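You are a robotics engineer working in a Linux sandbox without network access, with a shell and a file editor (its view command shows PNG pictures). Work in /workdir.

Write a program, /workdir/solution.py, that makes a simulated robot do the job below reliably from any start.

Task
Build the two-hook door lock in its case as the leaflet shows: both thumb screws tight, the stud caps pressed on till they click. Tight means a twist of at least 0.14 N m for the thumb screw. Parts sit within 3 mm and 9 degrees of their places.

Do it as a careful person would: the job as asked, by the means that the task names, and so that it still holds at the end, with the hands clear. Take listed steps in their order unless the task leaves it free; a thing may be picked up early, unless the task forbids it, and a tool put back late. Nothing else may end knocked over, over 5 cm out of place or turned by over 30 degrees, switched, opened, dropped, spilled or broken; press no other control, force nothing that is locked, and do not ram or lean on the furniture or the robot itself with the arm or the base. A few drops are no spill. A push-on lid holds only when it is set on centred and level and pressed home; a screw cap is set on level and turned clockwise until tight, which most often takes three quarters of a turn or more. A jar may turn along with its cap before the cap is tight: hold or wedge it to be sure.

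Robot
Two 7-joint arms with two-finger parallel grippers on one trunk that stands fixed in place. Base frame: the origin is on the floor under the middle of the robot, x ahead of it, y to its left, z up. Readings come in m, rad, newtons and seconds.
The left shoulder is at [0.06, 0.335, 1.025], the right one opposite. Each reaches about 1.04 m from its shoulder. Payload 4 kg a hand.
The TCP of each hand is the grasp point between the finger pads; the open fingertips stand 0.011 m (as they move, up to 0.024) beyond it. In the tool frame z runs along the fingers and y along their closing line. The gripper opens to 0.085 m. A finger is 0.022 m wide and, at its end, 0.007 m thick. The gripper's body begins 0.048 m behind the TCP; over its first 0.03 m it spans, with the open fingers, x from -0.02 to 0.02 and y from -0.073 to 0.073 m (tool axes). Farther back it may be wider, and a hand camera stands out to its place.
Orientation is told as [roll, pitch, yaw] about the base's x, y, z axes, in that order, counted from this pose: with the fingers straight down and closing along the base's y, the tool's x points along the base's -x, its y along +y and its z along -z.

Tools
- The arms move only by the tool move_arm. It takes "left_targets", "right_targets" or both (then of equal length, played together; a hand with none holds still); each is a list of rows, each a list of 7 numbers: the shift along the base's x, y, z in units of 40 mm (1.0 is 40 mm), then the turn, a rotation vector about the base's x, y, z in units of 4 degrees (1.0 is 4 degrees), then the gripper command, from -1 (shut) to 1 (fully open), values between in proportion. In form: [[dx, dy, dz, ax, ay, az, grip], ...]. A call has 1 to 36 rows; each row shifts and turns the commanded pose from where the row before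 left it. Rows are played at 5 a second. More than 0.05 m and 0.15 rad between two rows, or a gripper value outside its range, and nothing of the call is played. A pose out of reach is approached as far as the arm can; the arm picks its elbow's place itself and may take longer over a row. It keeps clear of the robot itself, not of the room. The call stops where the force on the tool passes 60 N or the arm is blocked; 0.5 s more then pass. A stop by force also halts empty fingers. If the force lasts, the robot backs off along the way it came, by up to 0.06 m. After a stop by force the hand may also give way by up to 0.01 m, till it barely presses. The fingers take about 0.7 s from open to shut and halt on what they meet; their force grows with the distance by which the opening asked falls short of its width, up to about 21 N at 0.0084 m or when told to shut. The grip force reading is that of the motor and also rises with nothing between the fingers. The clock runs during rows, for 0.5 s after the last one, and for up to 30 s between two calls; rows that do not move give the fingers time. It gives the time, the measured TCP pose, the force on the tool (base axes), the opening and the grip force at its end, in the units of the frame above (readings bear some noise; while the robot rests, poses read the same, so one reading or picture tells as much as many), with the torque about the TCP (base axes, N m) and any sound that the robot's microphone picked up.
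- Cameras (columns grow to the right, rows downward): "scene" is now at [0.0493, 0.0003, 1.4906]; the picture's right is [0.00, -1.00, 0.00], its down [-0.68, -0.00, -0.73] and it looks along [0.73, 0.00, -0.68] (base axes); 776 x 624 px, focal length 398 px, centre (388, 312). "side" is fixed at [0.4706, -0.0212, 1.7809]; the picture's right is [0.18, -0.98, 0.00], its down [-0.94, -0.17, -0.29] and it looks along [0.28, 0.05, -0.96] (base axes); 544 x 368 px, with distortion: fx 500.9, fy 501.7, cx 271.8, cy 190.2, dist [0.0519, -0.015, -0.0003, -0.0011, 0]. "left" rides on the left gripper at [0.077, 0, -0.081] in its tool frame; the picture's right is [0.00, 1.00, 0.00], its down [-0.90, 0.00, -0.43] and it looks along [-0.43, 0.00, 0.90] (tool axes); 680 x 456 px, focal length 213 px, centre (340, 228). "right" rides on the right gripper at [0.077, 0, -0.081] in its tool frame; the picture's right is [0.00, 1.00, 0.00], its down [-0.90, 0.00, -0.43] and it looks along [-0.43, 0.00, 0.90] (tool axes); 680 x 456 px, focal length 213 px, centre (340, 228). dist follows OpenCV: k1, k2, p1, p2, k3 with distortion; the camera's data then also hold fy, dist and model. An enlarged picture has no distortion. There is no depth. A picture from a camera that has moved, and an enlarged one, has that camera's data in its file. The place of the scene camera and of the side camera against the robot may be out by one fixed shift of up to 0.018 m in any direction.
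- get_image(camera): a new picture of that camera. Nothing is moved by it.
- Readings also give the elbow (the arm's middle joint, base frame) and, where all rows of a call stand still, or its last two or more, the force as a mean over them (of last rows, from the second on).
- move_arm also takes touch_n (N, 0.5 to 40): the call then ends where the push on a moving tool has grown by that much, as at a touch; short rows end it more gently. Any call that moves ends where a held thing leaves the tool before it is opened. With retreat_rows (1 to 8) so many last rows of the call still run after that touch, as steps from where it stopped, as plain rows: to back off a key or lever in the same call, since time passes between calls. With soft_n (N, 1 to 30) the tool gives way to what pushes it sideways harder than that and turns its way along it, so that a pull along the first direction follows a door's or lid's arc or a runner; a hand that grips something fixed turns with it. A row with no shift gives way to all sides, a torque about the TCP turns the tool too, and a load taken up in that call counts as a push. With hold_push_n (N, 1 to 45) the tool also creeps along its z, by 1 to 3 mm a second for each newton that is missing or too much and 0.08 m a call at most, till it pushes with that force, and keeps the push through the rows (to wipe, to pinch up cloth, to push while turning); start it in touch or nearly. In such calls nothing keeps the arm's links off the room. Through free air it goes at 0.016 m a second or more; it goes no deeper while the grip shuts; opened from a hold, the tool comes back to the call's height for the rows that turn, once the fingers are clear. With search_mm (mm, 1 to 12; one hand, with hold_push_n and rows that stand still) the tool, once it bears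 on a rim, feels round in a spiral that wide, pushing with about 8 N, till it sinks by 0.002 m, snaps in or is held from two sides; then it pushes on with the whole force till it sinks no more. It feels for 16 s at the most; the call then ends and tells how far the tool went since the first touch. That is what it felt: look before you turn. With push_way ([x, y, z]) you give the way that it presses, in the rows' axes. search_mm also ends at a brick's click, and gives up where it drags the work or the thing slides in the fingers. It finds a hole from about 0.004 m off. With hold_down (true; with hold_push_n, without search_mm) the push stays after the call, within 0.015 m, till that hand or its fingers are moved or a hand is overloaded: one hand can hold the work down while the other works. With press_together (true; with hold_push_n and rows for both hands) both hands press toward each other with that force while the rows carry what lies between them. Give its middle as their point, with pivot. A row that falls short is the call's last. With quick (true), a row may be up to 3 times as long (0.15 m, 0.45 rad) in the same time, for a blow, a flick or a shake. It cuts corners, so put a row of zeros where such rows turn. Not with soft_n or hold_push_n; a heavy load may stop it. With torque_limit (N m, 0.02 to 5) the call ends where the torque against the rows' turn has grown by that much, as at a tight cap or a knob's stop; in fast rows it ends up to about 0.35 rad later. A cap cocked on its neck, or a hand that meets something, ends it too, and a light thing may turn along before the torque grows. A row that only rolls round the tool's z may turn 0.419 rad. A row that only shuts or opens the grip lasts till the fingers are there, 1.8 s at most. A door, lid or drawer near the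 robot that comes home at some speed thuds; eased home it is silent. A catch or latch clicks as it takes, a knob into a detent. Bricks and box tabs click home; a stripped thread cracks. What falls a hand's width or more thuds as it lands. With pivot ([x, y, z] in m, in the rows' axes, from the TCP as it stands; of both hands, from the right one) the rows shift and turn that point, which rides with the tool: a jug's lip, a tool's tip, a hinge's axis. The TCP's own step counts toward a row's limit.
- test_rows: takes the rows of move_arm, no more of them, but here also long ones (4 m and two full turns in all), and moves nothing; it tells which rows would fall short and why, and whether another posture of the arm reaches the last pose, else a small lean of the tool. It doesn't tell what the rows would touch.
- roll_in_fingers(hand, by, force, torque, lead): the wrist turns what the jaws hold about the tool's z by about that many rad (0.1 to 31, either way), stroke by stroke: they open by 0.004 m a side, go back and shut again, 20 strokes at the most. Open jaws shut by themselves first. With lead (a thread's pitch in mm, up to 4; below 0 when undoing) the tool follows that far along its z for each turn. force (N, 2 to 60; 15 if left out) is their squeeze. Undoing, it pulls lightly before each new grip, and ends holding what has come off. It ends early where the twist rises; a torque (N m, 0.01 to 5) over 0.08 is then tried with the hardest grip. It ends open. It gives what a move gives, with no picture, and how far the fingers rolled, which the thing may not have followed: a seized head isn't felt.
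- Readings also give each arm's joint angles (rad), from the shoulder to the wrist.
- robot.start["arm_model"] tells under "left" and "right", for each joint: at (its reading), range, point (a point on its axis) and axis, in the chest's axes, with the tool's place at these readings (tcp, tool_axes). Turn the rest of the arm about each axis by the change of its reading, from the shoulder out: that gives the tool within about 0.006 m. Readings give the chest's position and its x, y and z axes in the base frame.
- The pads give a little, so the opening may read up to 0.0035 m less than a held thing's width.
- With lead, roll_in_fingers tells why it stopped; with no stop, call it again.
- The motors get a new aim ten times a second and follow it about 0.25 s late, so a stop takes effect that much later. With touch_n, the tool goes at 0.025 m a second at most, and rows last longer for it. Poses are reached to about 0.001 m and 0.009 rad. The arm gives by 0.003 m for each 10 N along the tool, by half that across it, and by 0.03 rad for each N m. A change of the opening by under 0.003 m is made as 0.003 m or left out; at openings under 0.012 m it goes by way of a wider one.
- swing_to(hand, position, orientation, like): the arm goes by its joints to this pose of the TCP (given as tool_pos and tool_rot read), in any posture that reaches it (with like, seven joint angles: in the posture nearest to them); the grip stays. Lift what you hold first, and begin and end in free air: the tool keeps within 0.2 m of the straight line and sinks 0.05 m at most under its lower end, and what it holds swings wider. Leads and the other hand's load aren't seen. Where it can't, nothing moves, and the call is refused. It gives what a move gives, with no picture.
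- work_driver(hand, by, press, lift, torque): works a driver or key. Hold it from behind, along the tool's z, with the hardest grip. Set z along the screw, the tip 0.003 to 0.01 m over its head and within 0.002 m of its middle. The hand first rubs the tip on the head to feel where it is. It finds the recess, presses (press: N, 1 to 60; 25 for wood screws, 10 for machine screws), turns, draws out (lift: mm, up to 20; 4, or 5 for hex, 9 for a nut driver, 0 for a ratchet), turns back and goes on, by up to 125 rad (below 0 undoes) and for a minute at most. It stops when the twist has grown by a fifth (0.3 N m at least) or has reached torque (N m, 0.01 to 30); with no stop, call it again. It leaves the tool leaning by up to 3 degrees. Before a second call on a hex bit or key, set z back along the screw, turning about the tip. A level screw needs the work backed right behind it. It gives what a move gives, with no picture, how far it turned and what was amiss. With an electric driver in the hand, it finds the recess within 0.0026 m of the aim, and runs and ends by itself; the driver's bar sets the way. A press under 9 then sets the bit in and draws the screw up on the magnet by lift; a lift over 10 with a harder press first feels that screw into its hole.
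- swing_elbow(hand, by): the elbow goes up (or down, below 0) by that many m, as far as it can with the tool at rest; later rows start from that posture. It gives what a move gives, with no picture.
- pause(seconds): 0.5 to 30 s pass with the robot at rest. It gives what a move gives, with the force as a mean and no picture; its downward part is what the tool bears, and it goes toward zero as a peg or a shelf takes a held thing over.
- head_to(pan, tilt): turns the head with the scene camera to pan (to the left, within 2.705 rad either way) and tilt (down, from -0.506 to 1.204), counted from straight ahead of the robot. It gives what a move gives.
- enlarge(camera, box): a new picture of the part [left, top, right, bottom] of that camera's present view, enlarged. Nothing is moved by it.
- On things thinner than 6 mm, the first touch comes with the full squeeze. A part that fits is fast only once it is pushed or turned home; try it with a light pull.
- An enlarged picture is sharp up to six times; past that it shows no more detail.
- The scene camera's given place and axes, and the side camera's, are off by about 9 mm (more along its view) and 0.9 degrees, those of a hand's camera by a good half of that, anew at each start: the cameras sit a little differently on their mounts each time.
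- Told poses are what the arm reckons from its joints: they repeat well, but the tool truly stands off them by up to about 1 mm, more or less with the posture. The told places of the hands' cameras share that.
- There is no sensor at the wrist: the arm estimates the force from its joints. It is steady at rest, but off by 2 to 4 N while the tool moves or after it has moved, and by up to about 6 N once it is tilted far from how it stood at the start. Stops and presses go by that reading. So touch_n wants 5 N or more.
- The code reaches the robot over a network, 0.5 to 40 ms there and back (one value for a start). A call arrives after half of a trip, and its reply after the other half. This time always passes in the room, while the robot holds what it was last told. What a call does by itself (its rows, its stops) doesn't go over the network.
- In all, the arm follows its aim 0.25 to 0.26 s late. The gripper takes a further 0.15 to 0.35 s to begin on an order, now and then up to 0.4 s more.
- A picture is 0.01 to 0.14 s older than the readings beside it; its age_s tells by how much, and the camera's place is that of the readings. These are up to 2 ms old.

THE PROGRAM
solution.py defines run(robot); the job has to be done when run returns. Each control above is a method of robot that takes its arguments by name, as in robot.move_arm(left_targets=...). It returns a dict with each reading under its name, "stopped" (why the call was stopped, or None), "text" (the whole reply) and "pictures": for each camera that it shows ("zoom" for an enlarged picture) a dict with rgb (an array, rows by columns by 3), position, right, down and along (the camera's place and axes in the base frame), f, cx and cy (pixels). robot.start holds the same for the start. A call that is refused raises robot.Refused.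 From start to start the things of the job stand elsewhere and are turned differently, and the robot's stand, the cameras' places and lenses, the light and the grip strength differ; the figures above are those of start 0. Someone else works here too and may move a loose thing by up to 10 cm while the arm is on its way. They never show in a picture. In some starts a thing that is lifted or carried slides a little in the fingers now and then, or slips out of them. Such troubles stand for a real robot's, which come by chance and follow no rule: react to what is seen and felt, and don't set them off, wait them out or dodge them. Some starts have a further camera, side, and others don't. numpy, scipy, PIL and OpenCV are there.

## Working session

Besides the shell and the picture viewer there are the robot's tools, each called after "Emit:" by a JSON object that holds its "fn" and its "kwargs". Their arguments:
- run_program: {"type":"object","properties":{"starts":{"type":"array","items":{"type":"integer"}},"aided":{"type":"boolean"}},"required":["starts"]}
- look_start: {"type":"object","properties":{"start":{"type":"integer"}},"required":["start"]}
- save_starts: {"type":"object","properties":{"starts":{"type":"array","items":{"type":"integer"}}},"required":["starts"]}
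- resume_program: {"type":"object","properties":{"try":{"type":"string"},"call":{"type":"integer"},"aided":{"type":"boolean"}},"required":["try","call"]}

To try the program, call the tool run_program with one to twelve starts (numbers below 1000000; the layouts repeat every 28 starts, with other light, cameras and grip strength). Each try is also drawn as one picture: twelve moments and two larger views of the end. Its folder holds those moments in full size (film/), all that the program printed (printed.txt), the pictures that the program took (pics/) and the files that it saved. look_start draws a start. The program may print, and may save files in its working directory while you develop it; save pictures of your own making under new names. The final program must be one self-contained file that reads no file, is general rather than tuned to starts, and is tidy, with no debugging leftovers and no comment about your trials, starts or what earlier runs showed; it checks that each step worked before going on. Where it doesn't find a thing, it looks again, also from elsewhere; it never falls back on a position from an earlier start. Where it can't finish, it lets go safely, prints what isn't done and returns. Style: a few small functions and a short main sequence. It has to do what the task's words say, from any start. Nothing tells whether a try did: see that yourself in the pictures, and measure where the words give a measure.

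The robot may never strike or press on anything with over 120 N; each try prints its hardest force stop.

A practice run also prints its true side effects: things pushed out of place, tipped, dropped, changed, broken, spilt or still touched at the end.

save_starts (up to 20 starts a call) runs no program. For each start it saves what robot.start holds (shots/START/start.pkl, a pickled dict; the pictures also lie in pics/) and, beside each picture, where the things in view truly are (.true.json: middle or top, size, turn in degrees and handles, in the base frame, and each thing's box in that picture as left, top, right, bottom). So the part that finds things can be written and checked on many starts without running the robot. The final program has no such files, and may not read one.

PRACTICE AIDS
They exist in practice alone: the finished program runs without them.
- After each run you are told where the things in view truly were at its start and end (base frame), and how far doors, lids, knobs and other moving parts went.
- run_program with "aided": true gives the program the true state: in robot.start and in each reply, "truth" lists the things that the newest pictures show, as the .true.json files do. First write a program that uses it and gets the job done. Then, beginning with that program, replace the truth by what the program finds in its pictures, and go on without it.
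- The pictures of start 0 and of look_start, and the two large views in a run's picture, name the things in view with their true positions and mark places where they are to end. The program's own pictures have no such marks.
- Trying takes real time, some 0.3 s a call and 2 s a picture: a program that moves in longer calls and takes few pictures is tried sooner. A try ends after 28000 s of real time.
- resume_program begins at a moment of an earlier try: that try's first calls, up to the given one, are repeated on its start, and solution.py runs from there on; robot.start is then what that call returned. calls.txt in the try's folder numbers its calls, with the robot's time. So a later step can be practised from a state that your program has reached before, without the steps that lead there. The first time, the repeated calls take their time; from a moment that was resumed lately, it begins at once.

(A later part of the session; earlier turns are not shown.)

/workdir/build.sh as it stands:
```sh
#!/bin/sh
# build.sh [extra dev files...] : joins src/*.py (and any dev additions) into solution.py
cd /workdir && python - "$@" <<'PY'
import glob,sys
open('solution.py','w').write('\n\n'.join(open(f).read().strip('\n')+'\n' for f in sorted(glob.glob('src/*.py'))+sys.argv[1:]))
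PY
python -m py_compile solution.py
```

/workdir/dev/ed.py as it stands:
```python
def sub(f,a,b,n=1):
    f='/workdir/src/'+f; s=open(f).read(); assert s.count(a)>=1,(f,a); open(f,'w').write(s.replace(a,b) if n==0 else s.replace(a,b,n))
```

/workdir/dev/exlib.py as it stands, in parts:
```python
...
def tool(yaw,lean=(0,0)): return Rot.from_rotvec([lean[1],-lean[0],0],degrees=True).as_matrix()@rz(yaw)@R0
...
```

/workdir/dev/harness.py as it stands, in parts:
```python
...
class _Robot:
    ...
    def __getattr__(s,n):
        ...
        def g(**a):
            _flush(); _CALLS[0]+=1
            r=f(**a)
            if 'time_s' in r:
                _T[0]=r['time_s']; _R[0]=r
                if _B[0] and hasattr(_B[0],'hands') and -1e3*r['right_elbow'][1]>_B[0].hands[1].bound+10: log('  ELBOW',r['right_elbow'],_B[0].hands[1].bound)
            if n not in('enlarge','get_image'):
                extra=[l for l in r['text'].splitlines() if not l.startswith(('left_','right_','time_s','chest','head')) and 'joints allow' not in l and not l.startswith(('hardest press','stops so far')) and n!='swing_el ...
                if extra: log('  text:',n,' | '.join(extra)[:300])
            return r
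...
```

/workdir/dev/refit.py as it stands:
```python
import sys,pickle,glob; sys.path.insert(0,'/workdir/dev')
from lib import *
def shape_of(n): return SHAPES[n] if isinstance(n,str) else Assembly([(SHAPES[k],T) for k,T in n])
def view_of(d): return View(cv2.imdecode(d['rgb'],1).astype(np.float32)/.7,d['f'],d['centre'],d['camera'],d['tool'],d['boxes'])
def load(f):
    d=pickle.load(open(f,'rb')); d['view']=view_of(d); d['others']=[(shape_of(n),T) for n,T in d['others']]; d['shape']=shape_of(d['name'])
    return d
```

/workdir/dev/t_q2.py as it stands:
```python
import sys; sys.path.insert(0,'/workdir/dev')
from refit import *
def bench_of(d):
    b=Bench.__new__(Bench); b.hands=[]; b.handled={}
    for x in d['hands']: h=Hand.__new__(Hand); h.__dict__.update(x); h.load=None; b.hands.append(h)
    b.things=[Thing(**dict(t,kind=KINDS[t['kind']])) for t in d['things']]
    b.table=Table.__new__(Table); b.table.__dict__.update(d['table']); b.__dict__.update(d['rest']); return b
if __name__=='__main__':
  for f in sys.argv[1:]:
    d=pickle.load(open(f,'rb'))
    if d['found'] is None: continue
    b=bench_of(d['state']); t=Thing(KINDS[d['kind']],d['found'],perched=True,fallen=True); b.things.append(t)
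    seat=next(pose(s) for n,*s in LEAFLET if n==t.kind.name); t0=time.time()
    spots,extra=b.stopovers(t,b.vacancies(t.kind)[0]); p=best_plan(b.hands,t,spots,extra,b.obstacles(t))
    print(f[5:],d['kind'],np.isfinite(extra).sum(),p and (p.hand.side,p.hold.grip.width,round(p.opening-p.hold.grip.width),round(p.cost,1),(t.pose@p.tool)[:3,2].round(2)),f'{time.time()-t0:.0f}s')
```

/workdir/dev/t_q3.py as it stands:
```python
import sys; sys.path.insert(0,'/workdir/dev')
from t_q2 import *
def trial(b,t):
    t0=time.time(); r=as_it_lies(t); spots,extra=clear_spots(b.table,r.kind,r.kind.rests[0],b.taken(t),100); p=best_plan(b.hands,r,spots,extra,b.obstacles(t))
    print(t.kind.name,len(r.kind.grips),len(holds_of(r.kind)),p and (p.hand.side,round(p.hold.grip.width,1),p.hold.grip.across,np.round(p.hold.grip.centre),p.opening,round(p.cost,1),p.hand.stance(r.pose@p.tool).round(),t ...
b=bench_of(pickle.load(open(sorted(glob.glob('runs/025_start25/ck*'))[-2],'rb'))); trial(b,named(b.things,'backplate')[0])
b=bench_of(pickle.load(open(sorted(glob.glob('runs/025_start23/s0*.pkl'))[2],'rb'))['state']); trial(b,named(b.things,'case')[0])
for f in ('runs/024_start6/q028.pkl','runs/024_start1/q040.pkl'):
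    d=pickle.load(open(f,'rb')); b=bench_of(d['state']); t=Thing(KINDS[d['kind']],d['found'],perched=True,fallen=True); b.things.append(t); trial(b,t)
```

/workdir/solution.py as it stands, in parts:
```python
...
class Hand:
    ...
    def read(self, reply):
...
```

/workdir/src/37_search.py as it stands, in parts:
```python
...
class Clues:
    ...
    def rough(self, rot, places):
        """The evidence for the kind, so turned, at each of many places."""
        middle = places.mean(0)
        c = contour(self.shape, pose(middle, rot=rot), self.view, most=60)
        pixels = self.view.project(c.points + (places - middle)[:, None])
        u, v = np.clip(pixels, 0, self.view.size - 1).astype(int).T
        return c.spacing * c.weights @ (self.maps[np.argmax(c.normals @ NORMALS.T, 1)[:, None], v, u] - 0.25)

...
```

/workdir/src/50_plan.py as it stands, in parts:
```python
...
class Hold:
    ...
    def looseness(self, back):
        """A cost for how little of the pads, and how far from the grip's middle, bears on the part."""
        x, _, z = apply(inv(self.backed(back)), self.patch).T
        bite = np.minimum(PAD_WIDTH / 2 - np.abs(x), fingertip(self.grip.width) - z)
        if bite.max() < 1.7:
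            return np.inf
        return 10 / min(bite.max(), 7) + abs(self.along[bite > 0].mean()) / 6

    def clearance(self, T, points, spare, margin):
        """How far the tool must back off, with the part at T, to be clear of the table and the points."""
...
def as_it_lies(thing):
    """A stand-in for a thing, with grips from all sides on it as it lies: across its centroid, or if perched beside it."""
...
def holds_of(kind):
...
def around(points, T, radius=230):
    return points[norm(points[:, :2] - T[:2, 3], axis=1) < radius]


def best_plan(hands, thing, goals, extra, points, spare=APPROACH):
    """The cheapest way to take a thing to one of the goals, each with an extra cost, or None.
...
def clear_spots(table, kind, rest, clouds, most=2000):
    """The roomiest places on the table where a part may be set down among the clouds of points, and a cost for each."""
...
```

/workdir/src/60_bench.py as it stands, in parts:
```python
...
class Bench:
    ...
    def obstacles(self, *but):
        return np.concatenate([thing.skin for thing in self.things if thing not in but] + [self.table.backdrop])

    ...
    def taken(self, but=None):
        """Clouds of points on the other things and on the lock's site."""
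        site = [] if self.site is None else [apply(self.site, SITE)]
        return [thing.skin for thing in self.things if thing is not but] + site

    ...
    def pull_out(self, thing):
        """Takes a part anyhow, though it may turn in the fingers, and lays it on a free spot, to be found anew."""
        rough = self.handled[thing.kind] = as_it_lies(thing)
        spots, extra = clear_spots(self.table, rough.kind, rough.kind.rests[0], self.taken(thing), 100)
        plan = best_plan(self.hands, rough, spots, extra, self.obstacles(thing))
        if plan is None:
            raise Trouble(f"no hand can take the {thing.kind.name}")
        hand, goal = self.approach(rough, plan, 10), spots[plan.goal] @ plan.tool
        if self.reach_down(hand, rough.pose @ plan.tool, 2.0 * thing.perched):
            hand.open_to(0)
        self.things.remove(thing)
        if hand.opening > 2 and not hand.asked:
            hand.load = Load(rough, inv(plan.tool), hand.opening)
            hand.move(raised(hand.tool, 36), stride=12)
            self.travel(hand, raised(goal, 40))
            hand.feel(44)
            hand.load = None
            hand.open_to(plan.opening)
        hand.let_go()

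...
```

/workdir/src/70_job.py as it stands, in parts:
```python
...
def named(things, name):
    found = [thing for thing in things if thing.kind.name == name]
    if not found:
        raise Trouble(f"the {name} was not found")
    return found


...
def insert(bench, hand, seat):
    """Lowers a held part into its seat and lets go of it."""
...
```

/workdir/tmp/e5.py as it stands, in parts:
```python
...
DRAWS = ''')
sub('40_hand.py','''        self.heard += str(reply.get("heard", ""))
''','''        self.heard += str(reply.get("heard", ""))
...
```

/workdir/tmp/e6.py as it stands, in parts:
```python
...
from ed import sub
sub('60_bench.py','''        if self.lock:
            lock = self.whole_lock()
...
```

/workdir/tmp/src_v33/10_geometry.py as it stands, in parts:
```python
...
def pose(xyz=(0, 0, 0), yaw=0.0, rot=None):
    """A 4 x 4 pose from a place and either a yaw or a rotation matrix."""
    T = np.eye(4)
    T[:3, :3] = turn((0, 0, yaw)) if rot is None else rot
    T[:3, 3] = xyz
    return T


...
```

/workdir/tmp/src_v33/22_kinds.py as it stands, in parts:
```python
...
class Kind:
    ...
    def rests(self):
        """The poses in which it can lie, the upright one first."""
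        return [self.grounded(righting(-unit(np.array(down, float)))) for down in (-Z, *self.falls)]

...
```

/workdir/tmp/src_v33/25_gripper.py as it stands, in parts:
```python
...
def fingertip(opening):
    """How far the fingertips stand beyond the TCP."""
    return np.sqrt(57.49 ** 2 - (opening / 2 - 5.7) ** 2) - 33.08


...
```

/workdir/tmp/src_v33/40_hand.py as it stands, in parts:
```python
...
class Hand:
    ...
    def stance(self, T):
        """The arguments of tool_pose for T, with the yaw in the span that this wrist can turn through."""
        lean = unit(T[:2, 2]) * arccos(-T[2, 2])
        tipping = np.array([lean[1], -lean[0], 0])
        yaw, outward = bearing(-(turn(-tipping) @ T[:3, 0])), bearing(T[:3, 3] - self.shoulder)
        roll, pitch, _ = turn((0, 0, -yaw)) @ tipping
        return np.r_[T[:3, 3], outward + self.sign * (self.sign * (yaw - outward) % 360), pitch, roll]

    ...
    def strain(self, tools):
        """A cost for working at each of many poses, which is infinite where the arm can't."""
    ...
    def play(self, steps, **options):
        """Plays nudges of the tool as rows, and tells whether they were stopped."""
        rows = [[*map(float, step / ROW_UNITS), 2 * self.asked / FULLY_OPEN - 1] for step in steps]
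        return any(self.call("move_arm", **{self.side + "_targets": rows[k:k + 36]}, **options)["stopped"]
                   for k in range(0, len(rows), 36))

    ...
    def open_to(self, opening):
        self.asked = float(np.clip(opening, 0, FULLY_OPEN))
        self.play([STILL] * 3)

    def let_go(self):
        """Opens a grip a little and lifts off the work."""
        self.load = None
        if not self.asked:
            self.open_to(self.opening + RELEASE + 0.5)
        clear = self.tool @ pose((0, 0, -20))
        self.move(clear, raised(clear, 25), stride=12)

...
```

```bash
cd /workdir && cat src/35_survey.py src/37_search.py
```

```text
# ---------------------------------------------------------------- finding the things on the table

TABLE = 740.0
RACKED = ("bar", "cover")


def tones(rgb):
    """For each tone of part, how well each pixel's colour suits it."""
    red, green, blue = np.moveaxis(rgb, -1, 0)
    warm, ruddy = (red - blue) / (red + blue + 30) > 0.19, (red - green) / (red + green + 30) > 0.21
    glare, dark = rgb.min(-1) > 150, rgb.max(-1) < 110
    suits = {"brass": warm & ~ruddy | glare, "red": ruddy, "black": dark & ~warm, "grey": ~warm, "pale": ~warm & ~dark}
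    return {tone: np.where(fits, 1, 0.4).astype(np.float32) for tone, fits in suits.items()}


def grown(mask, by):
    return cv2.dilate(mask.astype(np.uint8), cv2.getStructuringElement(cv2.MORPH_ELLIPSE, (2 * by + 1,) * 2)) > 0


def window(image, corner, size):
    """A part of an image, with zeros where it reaches beyond."""
    shift = np.float32([[1, 0, -corner[0]], [0, 1, -corner[1]]])
    return cv2.warpAffine(image, shift, (int(size[0]), int(size[1])), flags=cv2.INTER_NEAREST)


def stencil(mask, rim):
    """Weights that give the contrast between a mask and the rim round it."""
    ring = grown(mask, rim) & (mask == 0)
    return (0.5 * mask / max(1, mask.sum()) - 0.5 * ring / max(1, ring.sum())).astype(np.float32)


class Scan:
    """A view of the table, split into its green, the stuff on it that is yet to be named, and the rest.

    A map of the table from an earlier survey helps to tell its edge from stuff."""

    def __init__(self, view, table=None):
        self.view, self.table, self.tones = view, table, tones(view.smooth)
        self.scale = view.scale(view.cast(view.centre, TABLE))
        self.green = greenness(view.smooth) > 0.5
        hand = np.zeros(self.green.shape, np.uint8)
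        for box in view.boxes:
            corners = view.project(apply(view.tool, list(itertools.product(*box.T))))
            cv2.fillConvexPoly(hand, cv2.convexHull(corners.astype(np.int32)), 1)
        wide = 2 * int(55 * self.scale) + 1
        rest = np.pad(~self.green, wide, constant_values=True).astype(np.uint8)
        beyond = cv2.morphologyEx(rest, cv2.MORPH_OPEN, np.ones((wide, wide), np.uint8))[wide:-wide, wide:-wide]
        self.stuff = ~self.green & ~grown(hand | beyond, 3)

    def shown(self, shape, T):
        """The share of a body that is in view."""
        return self.view.shows(apply(T, shape.skin[::len(shape.skin) // 40 + 1])).mean()

    def account_for(self, thing):
        mask, corner = self.view.silhouette(*thing.body, margin=8)
        self.stuff &= window(grown(mask, int(2 * self.scale)).astype(np.uint8), -corner, self.view.size) == 0

    def blobs(self):
        """The patches of stuff as (area in square mm, box, centre), largest first."""
        solid = cv2.morphologyEx(self.stuff.astype(np.uint8), cv2.MORPH_OPEN, np.ones((3, 3), np.uint8))
        _, _, stats, centres = cv2.connectedComponentsWithStats(grown(solid, 2).astype(np.uint8))
        blobs = [(s[4] / self.view.scale(self.view.cast(c, TABLE)) ** 2, s[:4], c) for s, c in zip(stats[1:], centres[1:])]
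        blobs = [b for b in blobs if b[0] > 110 and (not self.table or self.table.bears(self.view.cast(b[2], TABLE)))]
        return sorted(blobs, key=lambda b: -b[0])

    def evidence(self, kind, corner, size):
        """In a window: 1 for stuff of the kind's colour, down to -1 for the table."""
        stuff, green = (window(mask.astype(np.uint8), corner, size) for mask in (self.stuff, self.green))
        return stuff * (2 * window(self.tones[kind.tone], corner, size) - 1) - green

    def contrast(self, kind, T):
        mask, corner = self.view.silhouette(kind.shape, T, margin=8)
        evidence, weights = self.evidence(kind, corner, mask.shape[::-1]), stencil(mask, int(2 * self.scale) + 1)
        return np.sum(evidence * weights) / (0.3 + 0.7 * np.abs(weights)[evidence != 0].sum())

    def match(self, kind, rest, box, centre):
        """The contrast and pose at which a kind, resting in one way, best covers a blob."""
        shape, view = kind.shape, self.view
        middle = apply(rest, shape.middle)
        spot = view.cast(centre, TABLE + middle[2])
        radius = shape.radius * view.scale(spot)
        zoom = min(1.0, (14 + shape.radius / 6) / radius)
        pad = int(max(radius, 2 * radius - box[2:].max())) + 12
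        corner = box[:2] - pad
        evidence = self.evidence(kind, corner, box[2:] + 2 * pad)
        evidence = cv2.resize(evidence, None, fx=zoom, fy=zoom, interpolation=cv2.INTER_AREA)
        best = (-1, None)
        for yaw in kind.yaws(rest, 5 if shape.radius > 60 else 15):
            T = pose(spot, yaw) @ pose(-middle) @ rest
            mask, at = view.silhouette(shape, T, margin=3, zoom=zoom)
            if np.all(np.less_equal(mask.shape, evidence.shape)):
                _, score, _, found = cv2.minMaxLoc(cv2.matchTemplate(evidence, stencil(mask, 2), cv2.TM_CCORR))
                if score > best[0]:
                    moved = view.cast(centre + corner + (found - at + 0.5) / zoom - 0.5, spot[2])
                    best = (score, pose(moved - spot) @ T)
        return best


def likeness(kind, guess, scans, others):
    """How well the scans that show it bear out a kind near a guessed pose, and the pose that the best of them gives."""
    shape, results = kind.shape, []
    racked, middle = kind.name in RACKED, apply(guess, shape.middle)
    spread = freedom(guess, (2.5, 2.5, 3 * racked), (3 * racked, 3 * racked, 2.5 if shape.radius > 60 else 7), pose(middle))
    for scan in scans:
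        shown = scan.shown(shape, guess)
        if shown > 0.5:
            found = fit(shape, guess, spread, [scan.view], others)
            results.append((shown ** 4, (found.support + scan.contrast(kind, found.pose)) / 2, found.pose))
    if not results:
        return Fit(guess, 0.0)
    weights, scores, poses = zip(*results)
    return Fit(poses[np.argmax(np.multiply(weights, scores))], np.average(scores, weights=weights))


def variants(kind, T, view):
    """The poses that look much like T in a view: turned end for end, and lower down for what may be off its rack."""
    middle = apply(T, kind.shape.middle)
    places = [view.cast(view.project(middle), middle[2] - drop) for drop in ((0, 8) if kind.name in RACKED else (0,))]
    return [pose(place, yaw) @ pose(-middle) @ T for place in places for yaw in (0, 180) if yaw in kind.yaws(T, 180)]


def name_blob(blob, scan, scans, options, others, crowd):
    """Fits of the (kind, rest) options that a blob may be, or be a part of where it is up to crowd times their size."""
    area, box, centre = blob
    spot, matches, fits = scan.view.cast(centre, TABLE), [], {}
    for kind, rest in options:
        rest = pose((0, 0, 9 if kind.name in RACKED else 0)) @ rest
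        size = grown(scan.view.silhouette(kind.shape, pose(spot) @ rest, 2)[0], 2).sum() / scan.view.scale(spot) ** 2
        low, high = (0.45 / crowd ** 2, 12) if kind.shape.radius > 60 else (0.45, 1.7 * crowd)
        if low < area / size < high:
            matches.append((*scan.match(kind, rest, box, centre), kind))
    least = max([0.3 if crowd == 1 else 0.2] + [score - 0.2 for score, _, _ in matches])
    for score, T, kind in matches:
        for guess in variants(kind, T, scan.view) if score > least else ():
            fits[kind] = best_fit([likeness(kind, guess, scans, others), fits.get(kind, Fit(guess, 0.0))])
    return fits


def find_things(scans, wanted, known):
    """The things that the scans show besides the known ones; wanted lists the kind of each that there should be.

    Where some are known already, the others may have had a fall."""
    sightings, things = [], list(known)

    def note(fits):
        kind = max(fits, key=lambda kind: fits[kind].support)
        sightings.append(fits)
        things.append(Thing(kind, fits[kind].pose))
        account_for(things[-1])

    def account_for(thing, spindle=KINDS["spindle"]):
        if thing.kind.name == "stand" and spindle in wanted:
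            found = best_fit(likeness(spindle, thing.pose @ pose((x, 0, 4)), scans, [thing.body]) for x in STAND_HOLES)
            if found.support > 0.4:
                note({spindle: found})
        for scan in scans:
            scan.account_for(thing)

    for thing in known:
        account_for(thing)
    for least, crowd in ((0.66, 1), (0.58, 1), (0.5, 4), (0.4, 4)):
        sure = [thing.kind for thing in things[len(known):]]
        options = [(kind, rest) for kind in dict.fromkeys(wanted) if sure.count(kind) < wanted.count(kind)
                   for rest in kind.rests[:None if known else 1]]
        for scan in scans:
            for blob in scan.blobs():
                x, y, width, height = blob[1]
                if scan.stuff[y:y + height, x:x + width].sum() > 0.4 * blob[0] * scan.scale ** 2:
                    fits = name_blob(blob, scan, scans, options, [t.body for t in things if t.kind.name in RACKED], crowd)
                    if fits and best_fit(fits.values()).support > least:
                        note(fits)
    scores = np.array([[fits[kind].support if kind in fits else 0 for kind in wanted] for fits in sightings])
    pairs = zip(*linear_sum_assignment(scores.reshape(len(sightings), len(wanted)), maximize=True))
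    return [Thing(wanted[k], sightings[i][wanted[k]].pose, fallen=bool(known)) for i, k in pairs if scores[i, k] > 0.35]


def still_there(thing, scans, things):
    """Whether the scans show a thing where it was, or can't tell."""
    others = [other.body for other in things if other is not thing and other.kind.name in RACKED + ("stand",)]
    found = likeness(thing.kind, thing.pose, scans, others)
    in_place = found.support > 0.55 and norm(apply(found.pose, thing.kind.shape.middle) - thing.middle) < 5
    return in_place or all(scan.shown(*thing.body) < 0.7 for scan in scans)


class Table:
    """A map of the table's top, and points on its backdrop: the leaflet that leans there and the wall beyond."""
    CELL, CORNER, SIZE = 4.0, np.array([380.0, -760.0]), (170, 380)

    def __init__(self, scans, things):
        cells = np.stack(np.indices(self.SIZE), -1).reshape(-1, 2) * self.CELL + self.CORNER
        points = np.c_[cells, np.full(len(cells), TABLE)]
        top = self.covered([thing.skin for thing in things])
        for scan in scans:
            pixels = scan.view.project(points).reshape(*self.SIZE, 2).astype(np.float32)
            top |= cv2.remap(scan.green.astype(np.uint8), pixels, None, cv2.INTER_NEAREST) > 0
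        patches = ndimage.label(ndimage.binary_opening(ndimage.binary_closing(top, iterations=2), iterations=3))[0]
        self.top = ndimage.binary_fill_holes(patches == np.bincount(patches[patches > 0]).argmax())
        columns = np.flatnonzero(self.top.any(0))[6:-6:2]
        edge = np.c_[self.SIZE[0] - self.top[::-1, columns].argmax(0), columns] * self.CELL + self.CORNER
        edge[edge[:, 0] > edge[:, 0].max() - 25, 0] += 30
        self.backdrop = np.concatenate([np.c_[edge + (0.2 * z + depth, 0), np.full(len(edge), TABLE + z)]
                                        for z in range(0, 300, 12) for depth in (0, 35, 70)])

    def half_width(self, sign):
        """How far out the table reaches on one side of the robot."""
        return np.max(sign * (np.flatnonzero(self.top.any(0)) * self.CELL + self.CORNER[1]))

    def bears(self, point):
        """Whether a point is over the top, well inside its edge."""
        return self.room([], point) > 8

    def cells(self, points):
        index = np.clip(np.round((points[..., :2] - self.CORNER) / self.CELL).astype(int), 0, np.array(self.SIZE) - 1)
        return index[..., 0], index[..., 1]

    def covered(self, clouds):
        grid = np.zeros(self.SIZE, bool)
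        for points in clouds:
            grid[self.cells(points)] = True
        return grid

    def room(self, clouds, points, edge=True):
        """How far each of the points is from the clouds of points and, unless told not, from the table's edge."""
        free = (self.top | (not edge)) & ~self.covered(clouds)
        return self.CELL * ndimage.distance_transform_edt(free)[self.cells(points)]
# ---------------------------------------------------------------- finding a part that has fallen onto others

SEARCH_RADIUS = 90.0
NORMALS = heading(np.arange(16) * 22.5).T


def relief(points, cell, half, floor):
    """The height of the topmost point in each cell of a square grid round the origin."""
    grid = np.full((2 * half + 3,) * 2, floor, np.float32)
    cells = np.clip(np.round(points[:, :2] / cell).astype(int) + half + 1, 0, 2 * half + 2)
    np.maximum.at(grid, tuple(cells.T), points[:, 2].astype(np.float32))
    return grid[1:-1, 1:-1]


def perches(kind, spot, points, cell):
    """Yields turns of a kind, each with the places near a spot where it could lie so on the table or on the points.

    At a place it lies at the tilt that lets its centroid sink lowest."""
    def heights(rot):
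        depths = relief(body @ rot.T * (1, 1, -1), cell, span, -np.inf)
        under = np.isfinite(depths)
        return (grounds[under] + depths[under][:, None, None]).max(0) + 1

    body = kind.shape.skin - kind.shape.centroid
    near, span = int(SEARCH_RADIUS / cell), int(norm(body, axis=1).max() / cell) + 1
    body -= 1.2 * unit(body)
    grounds = sliding_window_view(relief(points - (*spot, 0), cell, near + span, TABLE), (2 * near + 1,) * 2)
    places = (np.stack(np.indices(grounds.shape[2:]), -1) - near) * cell + spot
    for rest in kind.rests:
        pitch, roll, _ = np.minimum(15, np.degrees(18 / np.ptp(body @ rest[:3, :3].T, axis=0)))
        tilts = [turn((a * roll, b * pitch, 0)) @ rest[:3, :3] for a in range(-3, 4) for b in range(-3, 4)]
        for yaw in kind.yaws(rest, 6 if kind.shape.radius > 60 else 15):
            rots = turn((0, 0, yaw)) @ tilts
            levels = np.array([heights(rot) for rot in rots])
            for rot, level, stable in zip(rots, levels, levels < levels.min(0) + 0.7):
                if stable.any():
                    yield rot, np.c_[places[stable], level[stable]] - rot @ kind.shape.centroid


class Clues:
    """The edges in a view that could be a kind's, by their colour and since the known bodies don't account for them."""

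    def __init__(self, view, kind, known, slack):
        self.view, self.shape, self.known = view, kind.shape, known
        self.suits = tones(view.smooth)[kind.tone] * (1 - greenness(view.smooth))
        contours = [contour(*body, view, [other for other in known if other is not body], 2.0, 6000) for body in known]
        self.marks = np.concatenate([view.project(c.points) for c in contours]).round().astype(int).T[::-1]
        self.claims = np.concatenate([c.evidence() for c in contours])
        normals, scale = np.concatenate([c.normals for c in contours]), view.scale(view.cast(view.centre, TABLE))
        slopes = np.stack([cv2.Sobel(view.smooth, cv2.CV_32F, *way, scale=1 / 8) for way in ((1, 0), (0, 1))], -1)
        whole, maps = np.sum(slopes ** 2, (2, 3)), []
        for normal in NORMALS.astype(np.float32):
            slope = np.sum((slopes @ normal) ** 2, 2)
            crest = slope >= np.max([0.92 * whole] + [window(slope, 1.3 * s * normal, view.size) for s in BOTH], 0)
            taken = np.zeros(slope.shape, bool)
            taken[tuple(self.marks[:, np.abs(normals @ normal) > 0.85])] = True
            strength = slope / (slope + 16) * window(self.suits, -scale * normal, view.size) * crest
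            strength[grown(taken, 3)] *= 0.2
            nearby = cv2.dilate(strength, np.ones((2 * int(slack * scale) + 1,) * 2, np.uint8))
            maps.append(cv2.GaussianBlur(nearby, (0, 0), 0.7 * slack * scale))
        self.maps = np.array(maps)

    def rough(self, rot, places):
        """The evidence for the kind, so turned, at each of many places."""
        middle = places.mean(0)
        c = contour(self.shape, pose(middle, rot=rot), self.view, most=60)
        pixels = self.view.project(c.points + (places - middle)[:, None])
        u, v = np.clip(pixels, 0, self.view.size - 1).astype(int).T
        return c.spacing * c.weights @ (self.maps[np.argmax(c.normals @ NORMALS.T, 1)[:, None], v, u] - 0.25)

    def gain(self, T):
        """How much better the view is explained with the kind at T, where it hides some of the known edges."""
        mask, corner = self.view.silhouette(self.shape, T, margin=4)
        mask = window(grown(mask, 2).astype(np.uint8), -corner, self.view.size) > 0
        c = contour(self.shape, T, self.view, self.known)
        suited = np.sqrt(np.sum(self.suits[mask]) / max(1, mask.sum()))
        return c.evidence(suited).sum() - self.claims[mask[tuple(self.marks)]].sum()


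def search(kind, spot, views, things, guesses):
    """The likeliest pose of a kind, among the known things near a spot or near one of the guesses, and its gain."""
    def refined(T):
        turns = np.minimum(8, np.degrees(3 * cell / norm((shape.high - shape.low) * (1 - np.eye(3)), axis=1)))
        for wide in (1.0, 0.4):
            T = fit(shape, T, wide * freedom(T, [0.8 * cell] * 3, turns, T @ pose(shape.middle)), views, known).pose
        return T

    shape, cell, guesses, leads = kind.shape, 2 + kind.shape.radius / 40, list(guesses), []
    known = [thing.body for thing in things]
    clues = [Clues(view, kind, known, cell / 2) for view in views]
    for rot, places in perches(kind, spot, np.concatenate([thing.skin for thing in things]), cell):
        scores = sum(clue.rough(rot, places) for clue in clues)
        leads += [(scores[k], pose(places[k], rot=rot)) for k in np.argsort(scores)[-3:]]
    for _, T in sorted(leads, key=lambda lead: -lead[0]):
        if all(norm(apply(T - other, shape.corners), axis=1).max() > 3 * cell for other in guesses):
            guesses.append(T)
        if len(guesses) > 24:
            break
    poses = [refined(T) for T in guesses]
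    gains = [sum(clue.gain(T) * marking(shape, T, clue.view) ** 0.3 for clue in clues) for T in poses]
    return poses[np.argmax(gains)], max(gains)
```

```bash
cd /workdir && cat > tmp/dbg.py <<'E'
import sys; sys.path.insert(0,'/workdir/dev')
from t_q2 import *
b=bench_of(pickle.load(open(sorted(glob.glob('runs/025_start25/ck*'))[-2],'rb'))); t=named(b.things,'backplate')[0]; r=as_it_lies(t); h=b.hands[1]
pts=around(b.obstacles(t),r.pose)
for most in (100,400,2000):
  spots,extra=clear_spots(b.table,r.kind,r.kind.rests[0],b.taken(t),most); print(len(spots),spots[:,:2,3].min(0),spots[:,:2,3].max(0))
  for H in holds_of(r.kind):
    T=r.pose@H.tool; s=h.strain(T[None])[0]
    if np.isfinite(s) and H.looseness(H.clearance(r.pose,pts,7,1.5))<99:
        st=h.strain(spots@H.tool); print(np.isfinite(st).sum(),[round(H.clearance(spots[g],around(b.obstacles(t),spots[g]),4,.5),1) for g in np.flatnonzero(np.isfinite(st))[:10]])
  t0=time.time(); p=best_plan(b.hands,r,spots,extra,b.obstacles(t)); print(p and (p.cost,spots[p.goal][:2,3],h.stance(spots[p.goal]@p.tool).round()),time.time()-t0)
E
python tmp/dbg.py
```

```text
100 [560. 260.] [780. 360.]
0 []
0 []
None 0.07324767112731934
400 [ 540. -440.] [780. 380.]
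17 [np.float64(12.8), np.float64(34.6), np.float64(0.0), np.float64(0.0), np.float64(0.0), np.float64(0.2), np.float64(0.0), np.float64(3.3), np.float64(0.0), np.float64(0.0)]
20 [np.float64(0.0), np.float64(0.0), np.float64(0.0), np.float64(0.0), np.float64(0.0), np.float64(0.0), np.float64(0.0), np.float64(0.0), np.float64(0.0), np.float64(0.0)]
(np.float64(24.279007404718936), array([ 740., -440.]), array([ 741., -440.,  760., -225.,   30.,    0.])) 0.30406856536865234
918 [ 540. -440.] [780. 380.]
142 [np.float64(12.8), np.float64(34.6), np.float64(0.0), np.float64(0.0), np.float64(0.0), np.float64(0.2), np.float64(0.0), np.float64(3.3), np.float64(0.0), np.float64(0.0)]
154 [np.float64(0.0), np.float64(0.0), np.float64(0.0), np.float64(0.0), np.float64(0.0), np.float64(0.0), np.float64(0.0), np.float64(0.0), np.float64(0.0), np.float64(0.0)]
(np.float64(24.279007404718936), array([ 740., -440.]), array([ 741., -440.,  760., -225.,   30.,    0.])) 0.7027688026428223
```

```bash
cd /workdir && cat dev/ed.py && python - <<'E'
import sys; sys.path.insert(0,'dev')
from ed import sub
sub('60_bench.py','''        spots, extra = clear_spots(self.table, rough.kind, rough.kind.rests[0], self.taken(thing), 100)
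        plan = best_plan(self.hands, rough, spots, extra, self.obstacles(thing))''','''        spots, extra = clear_spots(self.table, rough.kind, rough.kind.rests[0], self.taken(thing), 800)
        plan = best_plan(self.hands, rough, spots, extra + spots[:, 0, 3] / 40, self.obstacles(thing))''')
sub('60_bench.py','''2.0 * thing.perched):
            hand.open_to(0)
        self.things.remove(thing)
        if hand.opening > 2''','''2.0 * thing.perched):
            hand.close_in()
        self.things.remove(thing)
        if hand.opening > 2''')
sub('40_hand.py','''    def let_go(self):''','''    def close_in(self):
        """Shuts the fingers step by step, and backs off by as much as their tips come forward."""
        while 20 < self.opening < self.asked + 3:
            tip = fingertip(self.opening)
            self.open_to(self.opening - 8)
            self.play([np.r_[self.tool[:3, 2] * (tip - fingertip(self.opening)), 0, 0, 0]])
        self.open_to(0)

    def let_go(self):''')
E
sed -i 's/b.taken(t),100); p=best_plan(b.hands,r,spots,extra,/b.taken(t),800); p=best_plan(b.hands,r,spots,extra+spots[:,0,3]\/40,/' dev/t_q3.py; ./build.sh dev/harness.py; (python dev/t_q3.py > tmp/q3.txt 2>&1 &) ; time python dev/mock.py 0 3 2>&1 | tail -20; cat tmp/q3.txt
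```

```text
def sub(f,a,b,n=1):
    f='/workdir/src/'+f; s=open(f).read(); assert s.count(a)>=1,(f,a); open(f,'w').write(s.replace(a,b) if n==0 else s.replace(a,b,n))
The lock is built.
0 site [610.  40.] -90 guid:l18/0/4>TABLE face:r4/0/6>TABLE case:r62/-30/11>TABLE plun:l12/0/2 dete:l18/0/3 guid:l18/0/2 guid:l18/0/2 hub:l34.8/0/3 hook:l22/0/2 hook:l22/0/4 bar:l13/1/2 face:r4/0/1 cove:l6/-10/12 scre:l19.8/0/1 scre:r19.8/0/1 back:r48/10/3 spin:r8/20/4 leve:r19/0/1 cyli:r17/0/1 hand:r14/0/1 cap:l14/0/1 cap:r14/10/3 robot 844s cpu 28s {('case', 'screw'), ('stand', 'spindle'), ('case', 3), ('plunger', 1), ('detent', 4)}
The lock is built.
3 site [600.   0.] 100 hook:l22/0/4>TABLE case:l62/0/4>TABLE plun:l12/0/2 dete:l16/0/1 guid:l18/0/2 guid:l18/0/3 hub:l34.8/-10/6 hook:l22/0/2 hook:l22/0/3 bar:l13/-0/2 face:l4/0/1 cove:l58/-17/7 scre:r19.8/0/1 scre:r19.8/0/2 back:r48/0/1 spin:r8/10/3 leve:r19/0/1 cyli:r17/0/1 hand:r14/0/2 cap:r14/0/1 cap:r14/-20/6 robot 752s cpu 21s {('case', 'screw'), ('stand', 'spindle'), ('plunger', 1), ('detent', 1), ('faceplate', 3)}
backplate 15 920 ('right', np.float64(74.6), 135, array([-0.,  0.]), np.float64(81.60770809473141), np.float64(39.8), array([ 869., -383.,  760., -315.,  -30.,    0.]), np.float64(3.5), array([ 540., -240.])) 2s
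case 10 523 ('left', np.float64(68.1), 10, array([-5., -1.]), np.float64(75.10560836842839), np.float64(37.9), array([751.,  66., 760., 100.,  20.,   0.]), np.float64(2.6), array([760.,  40.])) 1s
bar 113 1567 ('right', np.float64(13.8), 175, array([-0.,  0.]), np.float64(20.823638458517244), np.float64(20.7), array([ 693., -203.,  785.,  -95.,    0.,    0.]), np.float64(21.2), array([540., 100.])) 2s
guide 108 2292 ('right', np.float64(18.8), 20, array([0., 0.]), np.float64(25.837611553429777), np.float64(25.3), array([ 553.,   51.,  774., -250.,    0.,    0.]), np.float64(10.3), array([ 550., -200.])) 2s
real	0m48.981s
user	0m47.697s
sys	0m1.119s
```

```bash
cd /workdir && python - <<'E'
import sys; sys.path.insert(0,'dev')
from ed import sub
sub('../dev/harness.py',"                _T[0]=r['time_s']; _R[0]=r\n","                _T[0]=r['time_s']; _R[0]=r\n                if _T[0]>2700: raise RuntimeError('practice time cap')\n")
E
./build.sh dev/harness.py && python -c "import ast;ast.parse(open('solution.py').read())" && rm -rf tmp/src_v34 && cp -r src tmp/src_v34
```

```text
(no output)
```

Emit:
{"fn": "run_program", "kwargs": {"starts": [26,27,51,53]}}

```text
start 26: the program ran to its end; ended at 790 s after 472 calls; force stops 0; side effects: wl cover is still touched; picture: runs/026_start26/film.png
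truly, at the start (base frame, m): lock case middle [0.678, 0.11, 0.754], turned -127.0 degrees; lock hook middle [0.671, 0.452, 0.748], turned -58.0 degrees; guide block middle [0.551, 0.373, 0.748], turned -131.0 degrees; lock hook middle [0.541, 0.482, 0.748], turned -83.0 degrees; guide block middle [0.514, 0.418, 0.748], turned 36.0 degrees; drive hub middle [0.581, 0.278, 0.748], turned -152.0 degrees; strike plunger middle [0.652, 0.335, 0.745], turned 24.0 degrees; detent block middle [0.516, 0.316, 0.747], turned 83.0 degrees; drive bar middle [0.708, 0.309, 0.753], turned -84.0 degrees; faceplate middle [0.531, 0.041, 0.749], turned -94.0 degrees; lock cover middle [0.841, 0.354, 0.763], turned 148.0 degrees; square spindle middle [0.785, -0.255, 0.765], turned -90.0 degrees; backplate middle [0.536, -0.308, 0.744], turned -68.0 degrees; key cylinder middle [0.635, -0.292, 0.751], turned -12.0 degrees; thumb lever middle [0.615, -0.126, 0.748], turned -145.0 degrees; pull handle middle [0.714, -0.161, 0.761], turned -55.0 degrees
truly, at the end (base frame, m): lock case middle [0.6, 0.099, 0.754], turned 80.0 degrees; lock hook middle [0.607, 0.044, 0.751], turned 80.0 degrees; guide block middle [0.571, 0.072, 0.751], turned 80.0 degrees; lock hook middle [0.628, 0.158, 0.751], turned 80.0 degrees; guide block middle [0.583, 0.134, 0.751], turned 80.0 degrees; drive hub middle [0.599, 0.099, 0.751], turned 80.0 degrees; strike plunger middle [0.615, 0.067, 0.748], turned 80.0 degrees; detent block middle [0.615, 0.126, 0.75], turned 80.0 degrees; drive bar middle [0.588, 0.101, 0.755], turned 80.0 degrees; faceplate middle [0.615, 0.096, 0.752], turned 80.0 degrees; lock cover middle [0.742, 0.099, 0.756], turned -90.0 degrees; square spindle middle [0.785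, -0.255, 0.765], turned -90.0 degrees; backplate middle [0.536, -0.308, 0.744], turned -68.0 degrees; key cylinder middle [0.635, -0.292, 0.751], turned -12.0 degrees; thumb lever middle [0.615, -0.126, 0.748], turned -145.0 degrees; pull handle middle [0.714, -0.161, 0.761], turned -55.0 degrees
Trouble: the case slipped out of the fingers.
Trouble: the cover slipped out of the fingers.
Trouble: the cover slipped out of the fingers.
Trouble: something is in the way of the cover.
Trouble: something is in the way of the cover.
Trouble: there is no room for the cover.
Trouble: there is no room for the cover.
Trouble: there is no room for the cover.
Trouble: there is no room for the cover.
Trouble: there is no room for the cover.
Trouble: there is no room for the cover.
Trouble: there is no room for the cover.
Trouble: there is no room for the cover.
Trouble: there is no room for the cover.
Trouble: there is no room for the cover.
Not done: fit the cover, fit the screw, fit the screw, tighten the screws, fit the backplate, fit the spindle, fit the lever, fit the cylinder, fit the handle, fit the cap, fit the cap.

start 27: the program ran to its end; ended at 2446 s after 1285 calls; force stops 0; side effects: none; picture: runs/026_start27/film.png
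truly, at the start (base frame, m): lock case middle [0.703, -0.025, 0.754], turned -83.0 degrees; lock hook middle [0.604, 0.012, 0.748], turned 12.0 degrees; guide block middle [0.529, 0.312, 0.748], turned 136.0 degrees; lock hook middle [0.53, 0.392, 0.748], turned -169.0 degrees; guide block middle [0.629, 0.365, 0.748], turned 115.0 degrees; drive hub middle [0.676, 0.14, 0.748], turned -97.0 degrees; strike plunger middle [0.618, 0.107, 0.745], turned -147.0 degrees; detent block middle [0.592, 0.202, 0.747], turned 138.0 degrees; drive bar middle [0.694, 0.25, 0.753], turned -76.0 degrees; faceplate middle [0.52, -0.05, 0.749], turned 79.0 degrees; lock cover middle [0.768, 0.268, 0.764], turned -76.0 degrees; square spindle middle [0.785, -0.305, 0.765], turned -90.0 degrees; backplate middle [0.654, -0.239, 0.744], turned -137.0 degrees; key cylinder middle [0.848, -0.256, 0.751], turned -30.0 degrees; thumb lever middle [0.788, -0.043, 0.748], turned 105.0 degrees; pull handle middle [0.577, -0.443, 0.761], turned -105.0 degrees
truly, at the end (base frame, m): lock case middle [0.611, -0.06, 0.754], turned 80.0 degrees; lock hook middle [0.618, -0.115, 0.751], turned 81.0 degrees; guide block middle [0.582, -0.087, 0.751], turned -100.0 degrees; lock hook middle [0.638, -0.001, 0.751], turned 80.0 degrees; guide block middle [0.594, -0.024, 0.751], turned 80.0 degrees; drive hub middle [0.61, -0.06, 0.751], turned 81.0 degrees; strike plunger middle [0.625, -0.091, 0.748], turned 80.0 degrees; detent block middle [0.627, -0.034, 0.75], turned 79.0 degrees; drive bar middle [0.6, -0.058, 0.755], turned 80.0 degrees; faceplate middle [0.626, -0.062, 0.752], turned 80.0 degrees; lock cover middle [0.609, -0.06, 0.775], turned 80.0 degrees; square spindle middle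 [0.616, -0.06, 0.764], turned 171.0 degrees; backplate middle [0.606, -0.059, 0.768], turned 80.0 degrees; key cylinder middle [0.609, -0.092, 0.775], turned -100.0 degrees; thumb lever middle [0.617, -0.049, 0.781], turned 81.0 degrees; pull handle middle [0.593, -0.057, 0.794], turned -100.0 degrees
Trouble: the cap was not found.
Trouble: the cap was not found.
Trouble: the cap was not found.
Trouble: the cap was not found.
Trouble: the cap was not found.
Not done: fit the cap.

start 51: the program ran to its end; ended at 1491 s after 645 calls; force stops 0; side effects: none; picture: runs/026_start51/film.png
truly, at the start (base frame, m): lock case middle [0.752, 0.065, 0.754], turned -92.0 degrees; lock hook middle [0.652, 0.187, 0.748], turned -106.0 degrees; guide block middle [0.554, 0.333, 0.748], turned 125.0 degrees; lock hook middle [0.653, 0.08, 0.748], turned -99.0 degrees; guide block middle [0.535, 0.224, 0.748], turned 39.0 degrees; drive hub middle [0.578, 0.273, 0.748], turned 169.0 degrees; strike plunger middle [0.637, 0.417, 0.745], turned -6.0 degrees; detent block middle [0.571, 0.369, 0.747], turned 167.0 degrees; drive bar middle [0.687, 0.314, 0.753], turned -95.0 degrees; faceplate middle [0.547, 0.05, 0.749], turned -90.0 degrees; lock cover middle [0.764, 0.307, 0.764], turned -95.0 degrees; square spindle middle [0.785, -0.255, 0.765], turned -90.0 degrees; backplate middle [0.558, -0.222, 0.744], turned -88.0 degrees; key cylinder middle [0.536, -0.351, 0.751], turned -40.0 degrees; thumb lever middle [0.661, -0.043, 0.748], turned 114.0 degrees; pull handle middle [0.658, -0.192, 0.761], turned 117.0 degrees
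truly, at the end (base frame, m): lock case middle [0.551, 0.02, 0.754], turned -80.0 degrees; lock hook middle [0.525, 0.069, 0.751], turned -80.0 degrees; guide block middle [0.58, -0.008, 0.751], turned 100.0 degrees; lock hook middle [0.545, -0.045, 0.751], turned -80.0 degrees; guide block middle [0.569, 0.055, 0.751], turned -80.0 degrees; drive hub middle [0.551, 0.02, 0.751], turned -80.0 degrees; strike plunger middle [0.526, 0.044, 0.748], turned -80.0 degrees; detent block middle [0.545, -0.011, 0.75], turned 99.0 degrees; drive bar middle [0.563, 0.021, 0.755], turned -80.0 degrees; faceplate middle [0.535, 0.017, 0.752], turned -80.0 degrees; lock cover middle [0.553, 0.02, 0.775], turned -80.0 degrees; square spindle middle [0.546, 0.019, 0.765], turned 10.0 degrees; backplate middle [0.556, 0.021, 0.768], turned -80.0 degrees; key cylinder middle [0.543, 0.052, 0.775], turned -79.0 degrees; thumb lever middle [0.549, 0.009, 0.781], turned -80.0 degrees; pull handle middle [0.569, 0.023, 0.794], turned -80.0 degrees
The lock is built.

start 53: the program ran to its end; ended at 2108 s after 1097 calls; force stops 0; side effects: none; picture: runs/026_start53/film.png
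truly, at the start (base frame, m): lock case middle [0.7, -0.05, 0.754], turned -90.0 degrees; lock hook middle [0.567, -0.01, 0.748], turned -144.0 degrees; guide block middle [0.513, 0.087, 0.748], turned -39.0 degrees; lock hook middle [0.575, 0.066, 0.748], turned 85.0 degrees; guide block middle [0.694, 0.358, 0.748], turned -5.0 degrees; drive hub middle [0.533, 0.212, 0.748], turned -86.0 degrees; strike plunger middle [0.667, 0.306, 0.745], turned 113.0 degrees; detent block middle [0.607, 0.224, 0.747], turned 27.0 degrees; drive bar middle [0.688, 0.171, 0.753], turned -92.0 degrees; faceplate middle [0.509, -0.215, 0.749], turned 95.0 degrees; lock cover middle [0.771, 0.208, 0.764], turned 87.0 degrees; square spindle middle [0.785, -0.355, 0.765], turned -90.0 degrees; backplate middle [0.869, -0.383, 0.744], turned -99.0 degrees; key cylinder middle [0.598, -0.241, 0.751], turned 26.0 degrees; thumb lever middle [0.597, -0.356, 0.748], turned 54.0 degrees; pull handle middle [0.67, -0.3, 0.761], turned 110.0 degrees
truly, at the end (base frame, m): lock case middle [0.639, 0.04, 0.754], turned 121.0 degrees; lock hook middle [0.681, 0.003, 0.751], turned 121.0 degrees; guide block middle [0.602, 0.056, 0.751], turned 121.0 degrees; lock hook middle [0.622, 0.103, 0.751], turned 121.0 degrees; guide block middle [0.635, 0.001, 0.751], turned 120.0 degrees; drive hub middle [0.639, 0.04, 0.751], turned 121.0 degrees; strike plunger middle [0.671, 0.026, 0.748], turned 120.0 degrees; detent block middle [0.634, 0.071, 0.75], turned 121.0 degrees; drive bar middle [0.629, 0.034, 0.755], turned 120.0 degrees; faceplate middle [0.653, 0.048, 0.752], turned 120.0 degrees; lock cover middle [0.638, 0.039, 0.775], turned 121.0 degrees; square spindle middle [0.644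, 0.043, 0.765], turned -59.0 degrees; backplate middle [0.635, 0.037, 0.768], turned 121.0 degrees; key cylinder middle [0.658, 0.014, 0.775], turned -59.0 degrees; thumb lever middle [0.639, 0.052, 0.781], turned 121.0 degrees; pull handle middle [0.624, 0.031, 0.794], turned 120.0 degrees
Trouble: the plunger slipped out of the fingers.
Trouble: the backplate could not be taken as it lay.
Trouble: the backplate could not be taken as it lay.
Trouble: the backplate could not be taken as it lay.
Trouble: the backplate could not be taken as it lay.
Trouble: the handle slipped out of the fingers.
The lock is built.
```

```bash
cd /workdir; grep -E "STEP|TROUBLE|SURVEY|SEARCH|PULLOUT|PICK|SETDOWN|picked|END" runs/026_start26/log.txt | tail -60 | cut -c1-260
```

```text
132s c98 o1 SURVEY wanted ['case'] found [('case', '[681.6 112.1 740. ] [  -0.    -0.  -127.5]')]
148s c104 o2 PICK case [680.1 111.9 740. ] [  -0.    -0.  -127.5]
163s c111 o3   picked left 62 open 62.0 cost 4.2 stance [680. 112. 795. 232.   0.  -0.] goal [600. 100. 740.] [ 0.  0. 80.]
163s c111 o3   SETDOWN case [600. 100. 740.] [ 0.  0. 80.]
182s c119 o4 STEP 4 fit_part plunger
182s c119 o4 PICK plunger [652.7 335.8 740. ] [ 0.  0. 24.]
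195s c129 o5   picked left 12 open 12.0 cost 2.0 stance [651. 338. 806. 114.   0.   0.] goal [614.6  67.9 743. ] [ 0.  0. 80.]
216s c144 o9 STEP 5 fit_part detent
216s c144 o9 PICK detent [515.6 316.5 740. ] [ 0.   0.  85.4]
244s c156 o10   picked left 16 open 16.0 cost 1.4 stance [517. 317. 806. 173.   0.  -0.] goal [616.  127.2 743. ] [ 0.   0.  79.9]
259s c169 o14 STEP 6 fit_part guide
259s c169 o14 PICK guide [551.7 373.9 740. ] [ 0.   0.  47.8]
290s c182 o15   picked left 18 open 17.9 cost 2.2 stance [544. 380. 806. 319.   0.  -0.] goal [571.3  73.3 743. ] [  -0.   -0. -100.]
314s c198 o19 STEP 7 fit_part guide
314s c198 o19 PICK guide [514.9 419.  740. ] [ 0.   0.  39.1]
335s c209 o20   picked left 18 open 17.9 cost 2.2 stance [520. 412. 806. 126.   0.   0.] goal [582.4 136.  743. ] [ 0.   0.  79.8]
354s c222 o24 STEP 8 fit_part hub
354s c222 o24 PICK hub [578.1 283.5 740. ] [  -0.    -0.  -151.4]
366s c231 o25   picked left 34.8 open 34.8 cost 3.2 stance [581. 280. 804. 208.   0.  -0.] goal [605.3  99.8 743. ] [ 0.   0.  79.9]
387s c246 o29 STEP 9 fit_part hook
387s c246 o29 PICK hook [679.6 464.3 740. ] [  0.    0.  -57.6]
407s c257 o30   picked left 22 open 22.0 cost 4.8 stance [678. 464. 804.  33.   0.   0.] goal [594.9  42.  743. ] [ 0.   0.  79.9]
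431s c270 o34 STEP 10 fit_part hook
431s c270 o34 PICK hook [552.7 489.6 740. ] [  0.    0.  -82.5]
450s c280 o35   picked left 5 open 4.8 cost 11.3 stance [569. 490. 812.  97. -10.  -0.] goal [615.8 156.7 743. ] [ 0.   0.  79.9]
482s c298 o39 STEP 11 fit_part bar
482s c298 o39 PICK bar [709.8 310.2 750.6] [-2.4 -1.7 95.8]
494s c306 o40   picked left 13 open 13.3 cost 2.0 stance [708. 310. 812. 276.   0.   2.] goal [588.3 102.9 752. ] [  -0.   -0. -100.]
519s c320 o44 STEP 12 fit_part faceplate
519s c320 o44 PICK faceplate [536.8  41.8 740. ] [ -0.   -0.  -94.4]
542s c329 o45   picked left 4 open 3.6 cost 1.4 stance [518.  44. 810. 265.  -0.  -0.] goal [611.2  98.  743. ] [ 0.  0. 80.]
567s c342 o49 STEP 13 fit_part cover
567s c342 o49 PICK cover [840.9 357.  749.1] [  3.9  -1.7 147.9]
595s c352 o50   picked left 58 open 58.0 cost 6.6 stance [839. 356. 804. 328. -15.   1.] goal [597.7 100.5 761. ] [ 0.   0.  80.1]
597s c353 o50 TROUBLE the cover slipped out of the fingers
622s c379 o50 SURVEY wanted ['cover'] found [('cover', '[759.1 357.4 750.8] [ -0.2   0.3 148.1]')]
631s c395 o51 SEARCH cover [759. 357.] gain 26.6 (array([758.9, 356.8, 765.3]), array([-0., -0.,  1.]), 148) 23s
631s c395 o51 PICK cover [759.  356.8 751.3] [ -0.4  -0.3 148. ]
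678s c405 o52   picked left 6 open 6.0 cost 11.3 stance [697. 376. 812. 208.  -0.   0.] goal [598.5 100.9 761. ] [ 0.   0.  80.3]
684s c408 o52 TROUBLE the cover slipped out of the fingers
704s c434 o52 SURVEY wanted ['cover'] found [('cover', '[675.6 293.8 745. ] [ -6.9  -7.7 103.7]')]
714s c451 o53 SEARCH cover [673. 293.] gain 26.0 (array([672.3, 292.8, 760.9]), array([ 0.  , -0.23,  0.97]), 104) 24s
714s c451 o53 PICK cover [675.4 293.6 747.2] [ -9.2 -12.1 103.4]
750s c459 o54   picked left 6 open 6.0 cost 16.6 stance [641. 349. 806. 194.   4.  -0.] goal [600. 380. 740.] [  -0.   -0. -120.]
750s c459 o54   SETDOWN cover [600. 380. 740.] [  -0.   -0. -120.]
764s c465 o55 TROUBLE something is in the way of the cover
764s c465 o55   SETDOWN cover [740. 100. 740.] [ -0.  -0. -90.]
790s c472 o56 TROUBLE something is in the way of the cover
790s c472 o56 TROUBLE there is no room for the cover
790s c472 o56 TROUBLE there is no room for the cover
790s c472 o56 TROUBLE there is no room for the cover
790s c472 o56 TROUBLE there is no room for the cover
790s c472 o56 TROUBLE there is no room for the cover
790s c472 o56 STEP 14 withdraw
790s c472 o56 TROUBLE there is no room for the cover
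790s c472 o56 TROUBLE there is no room for the cover
790s c472 o56 TROUBLE there is no room for the cover
790s c472 o56 TROUBLE there is no room for the cover
790s c472 o56 TROUBLE there is no room for the cover
790s c472 o56 END real 1222 cpu 95
```

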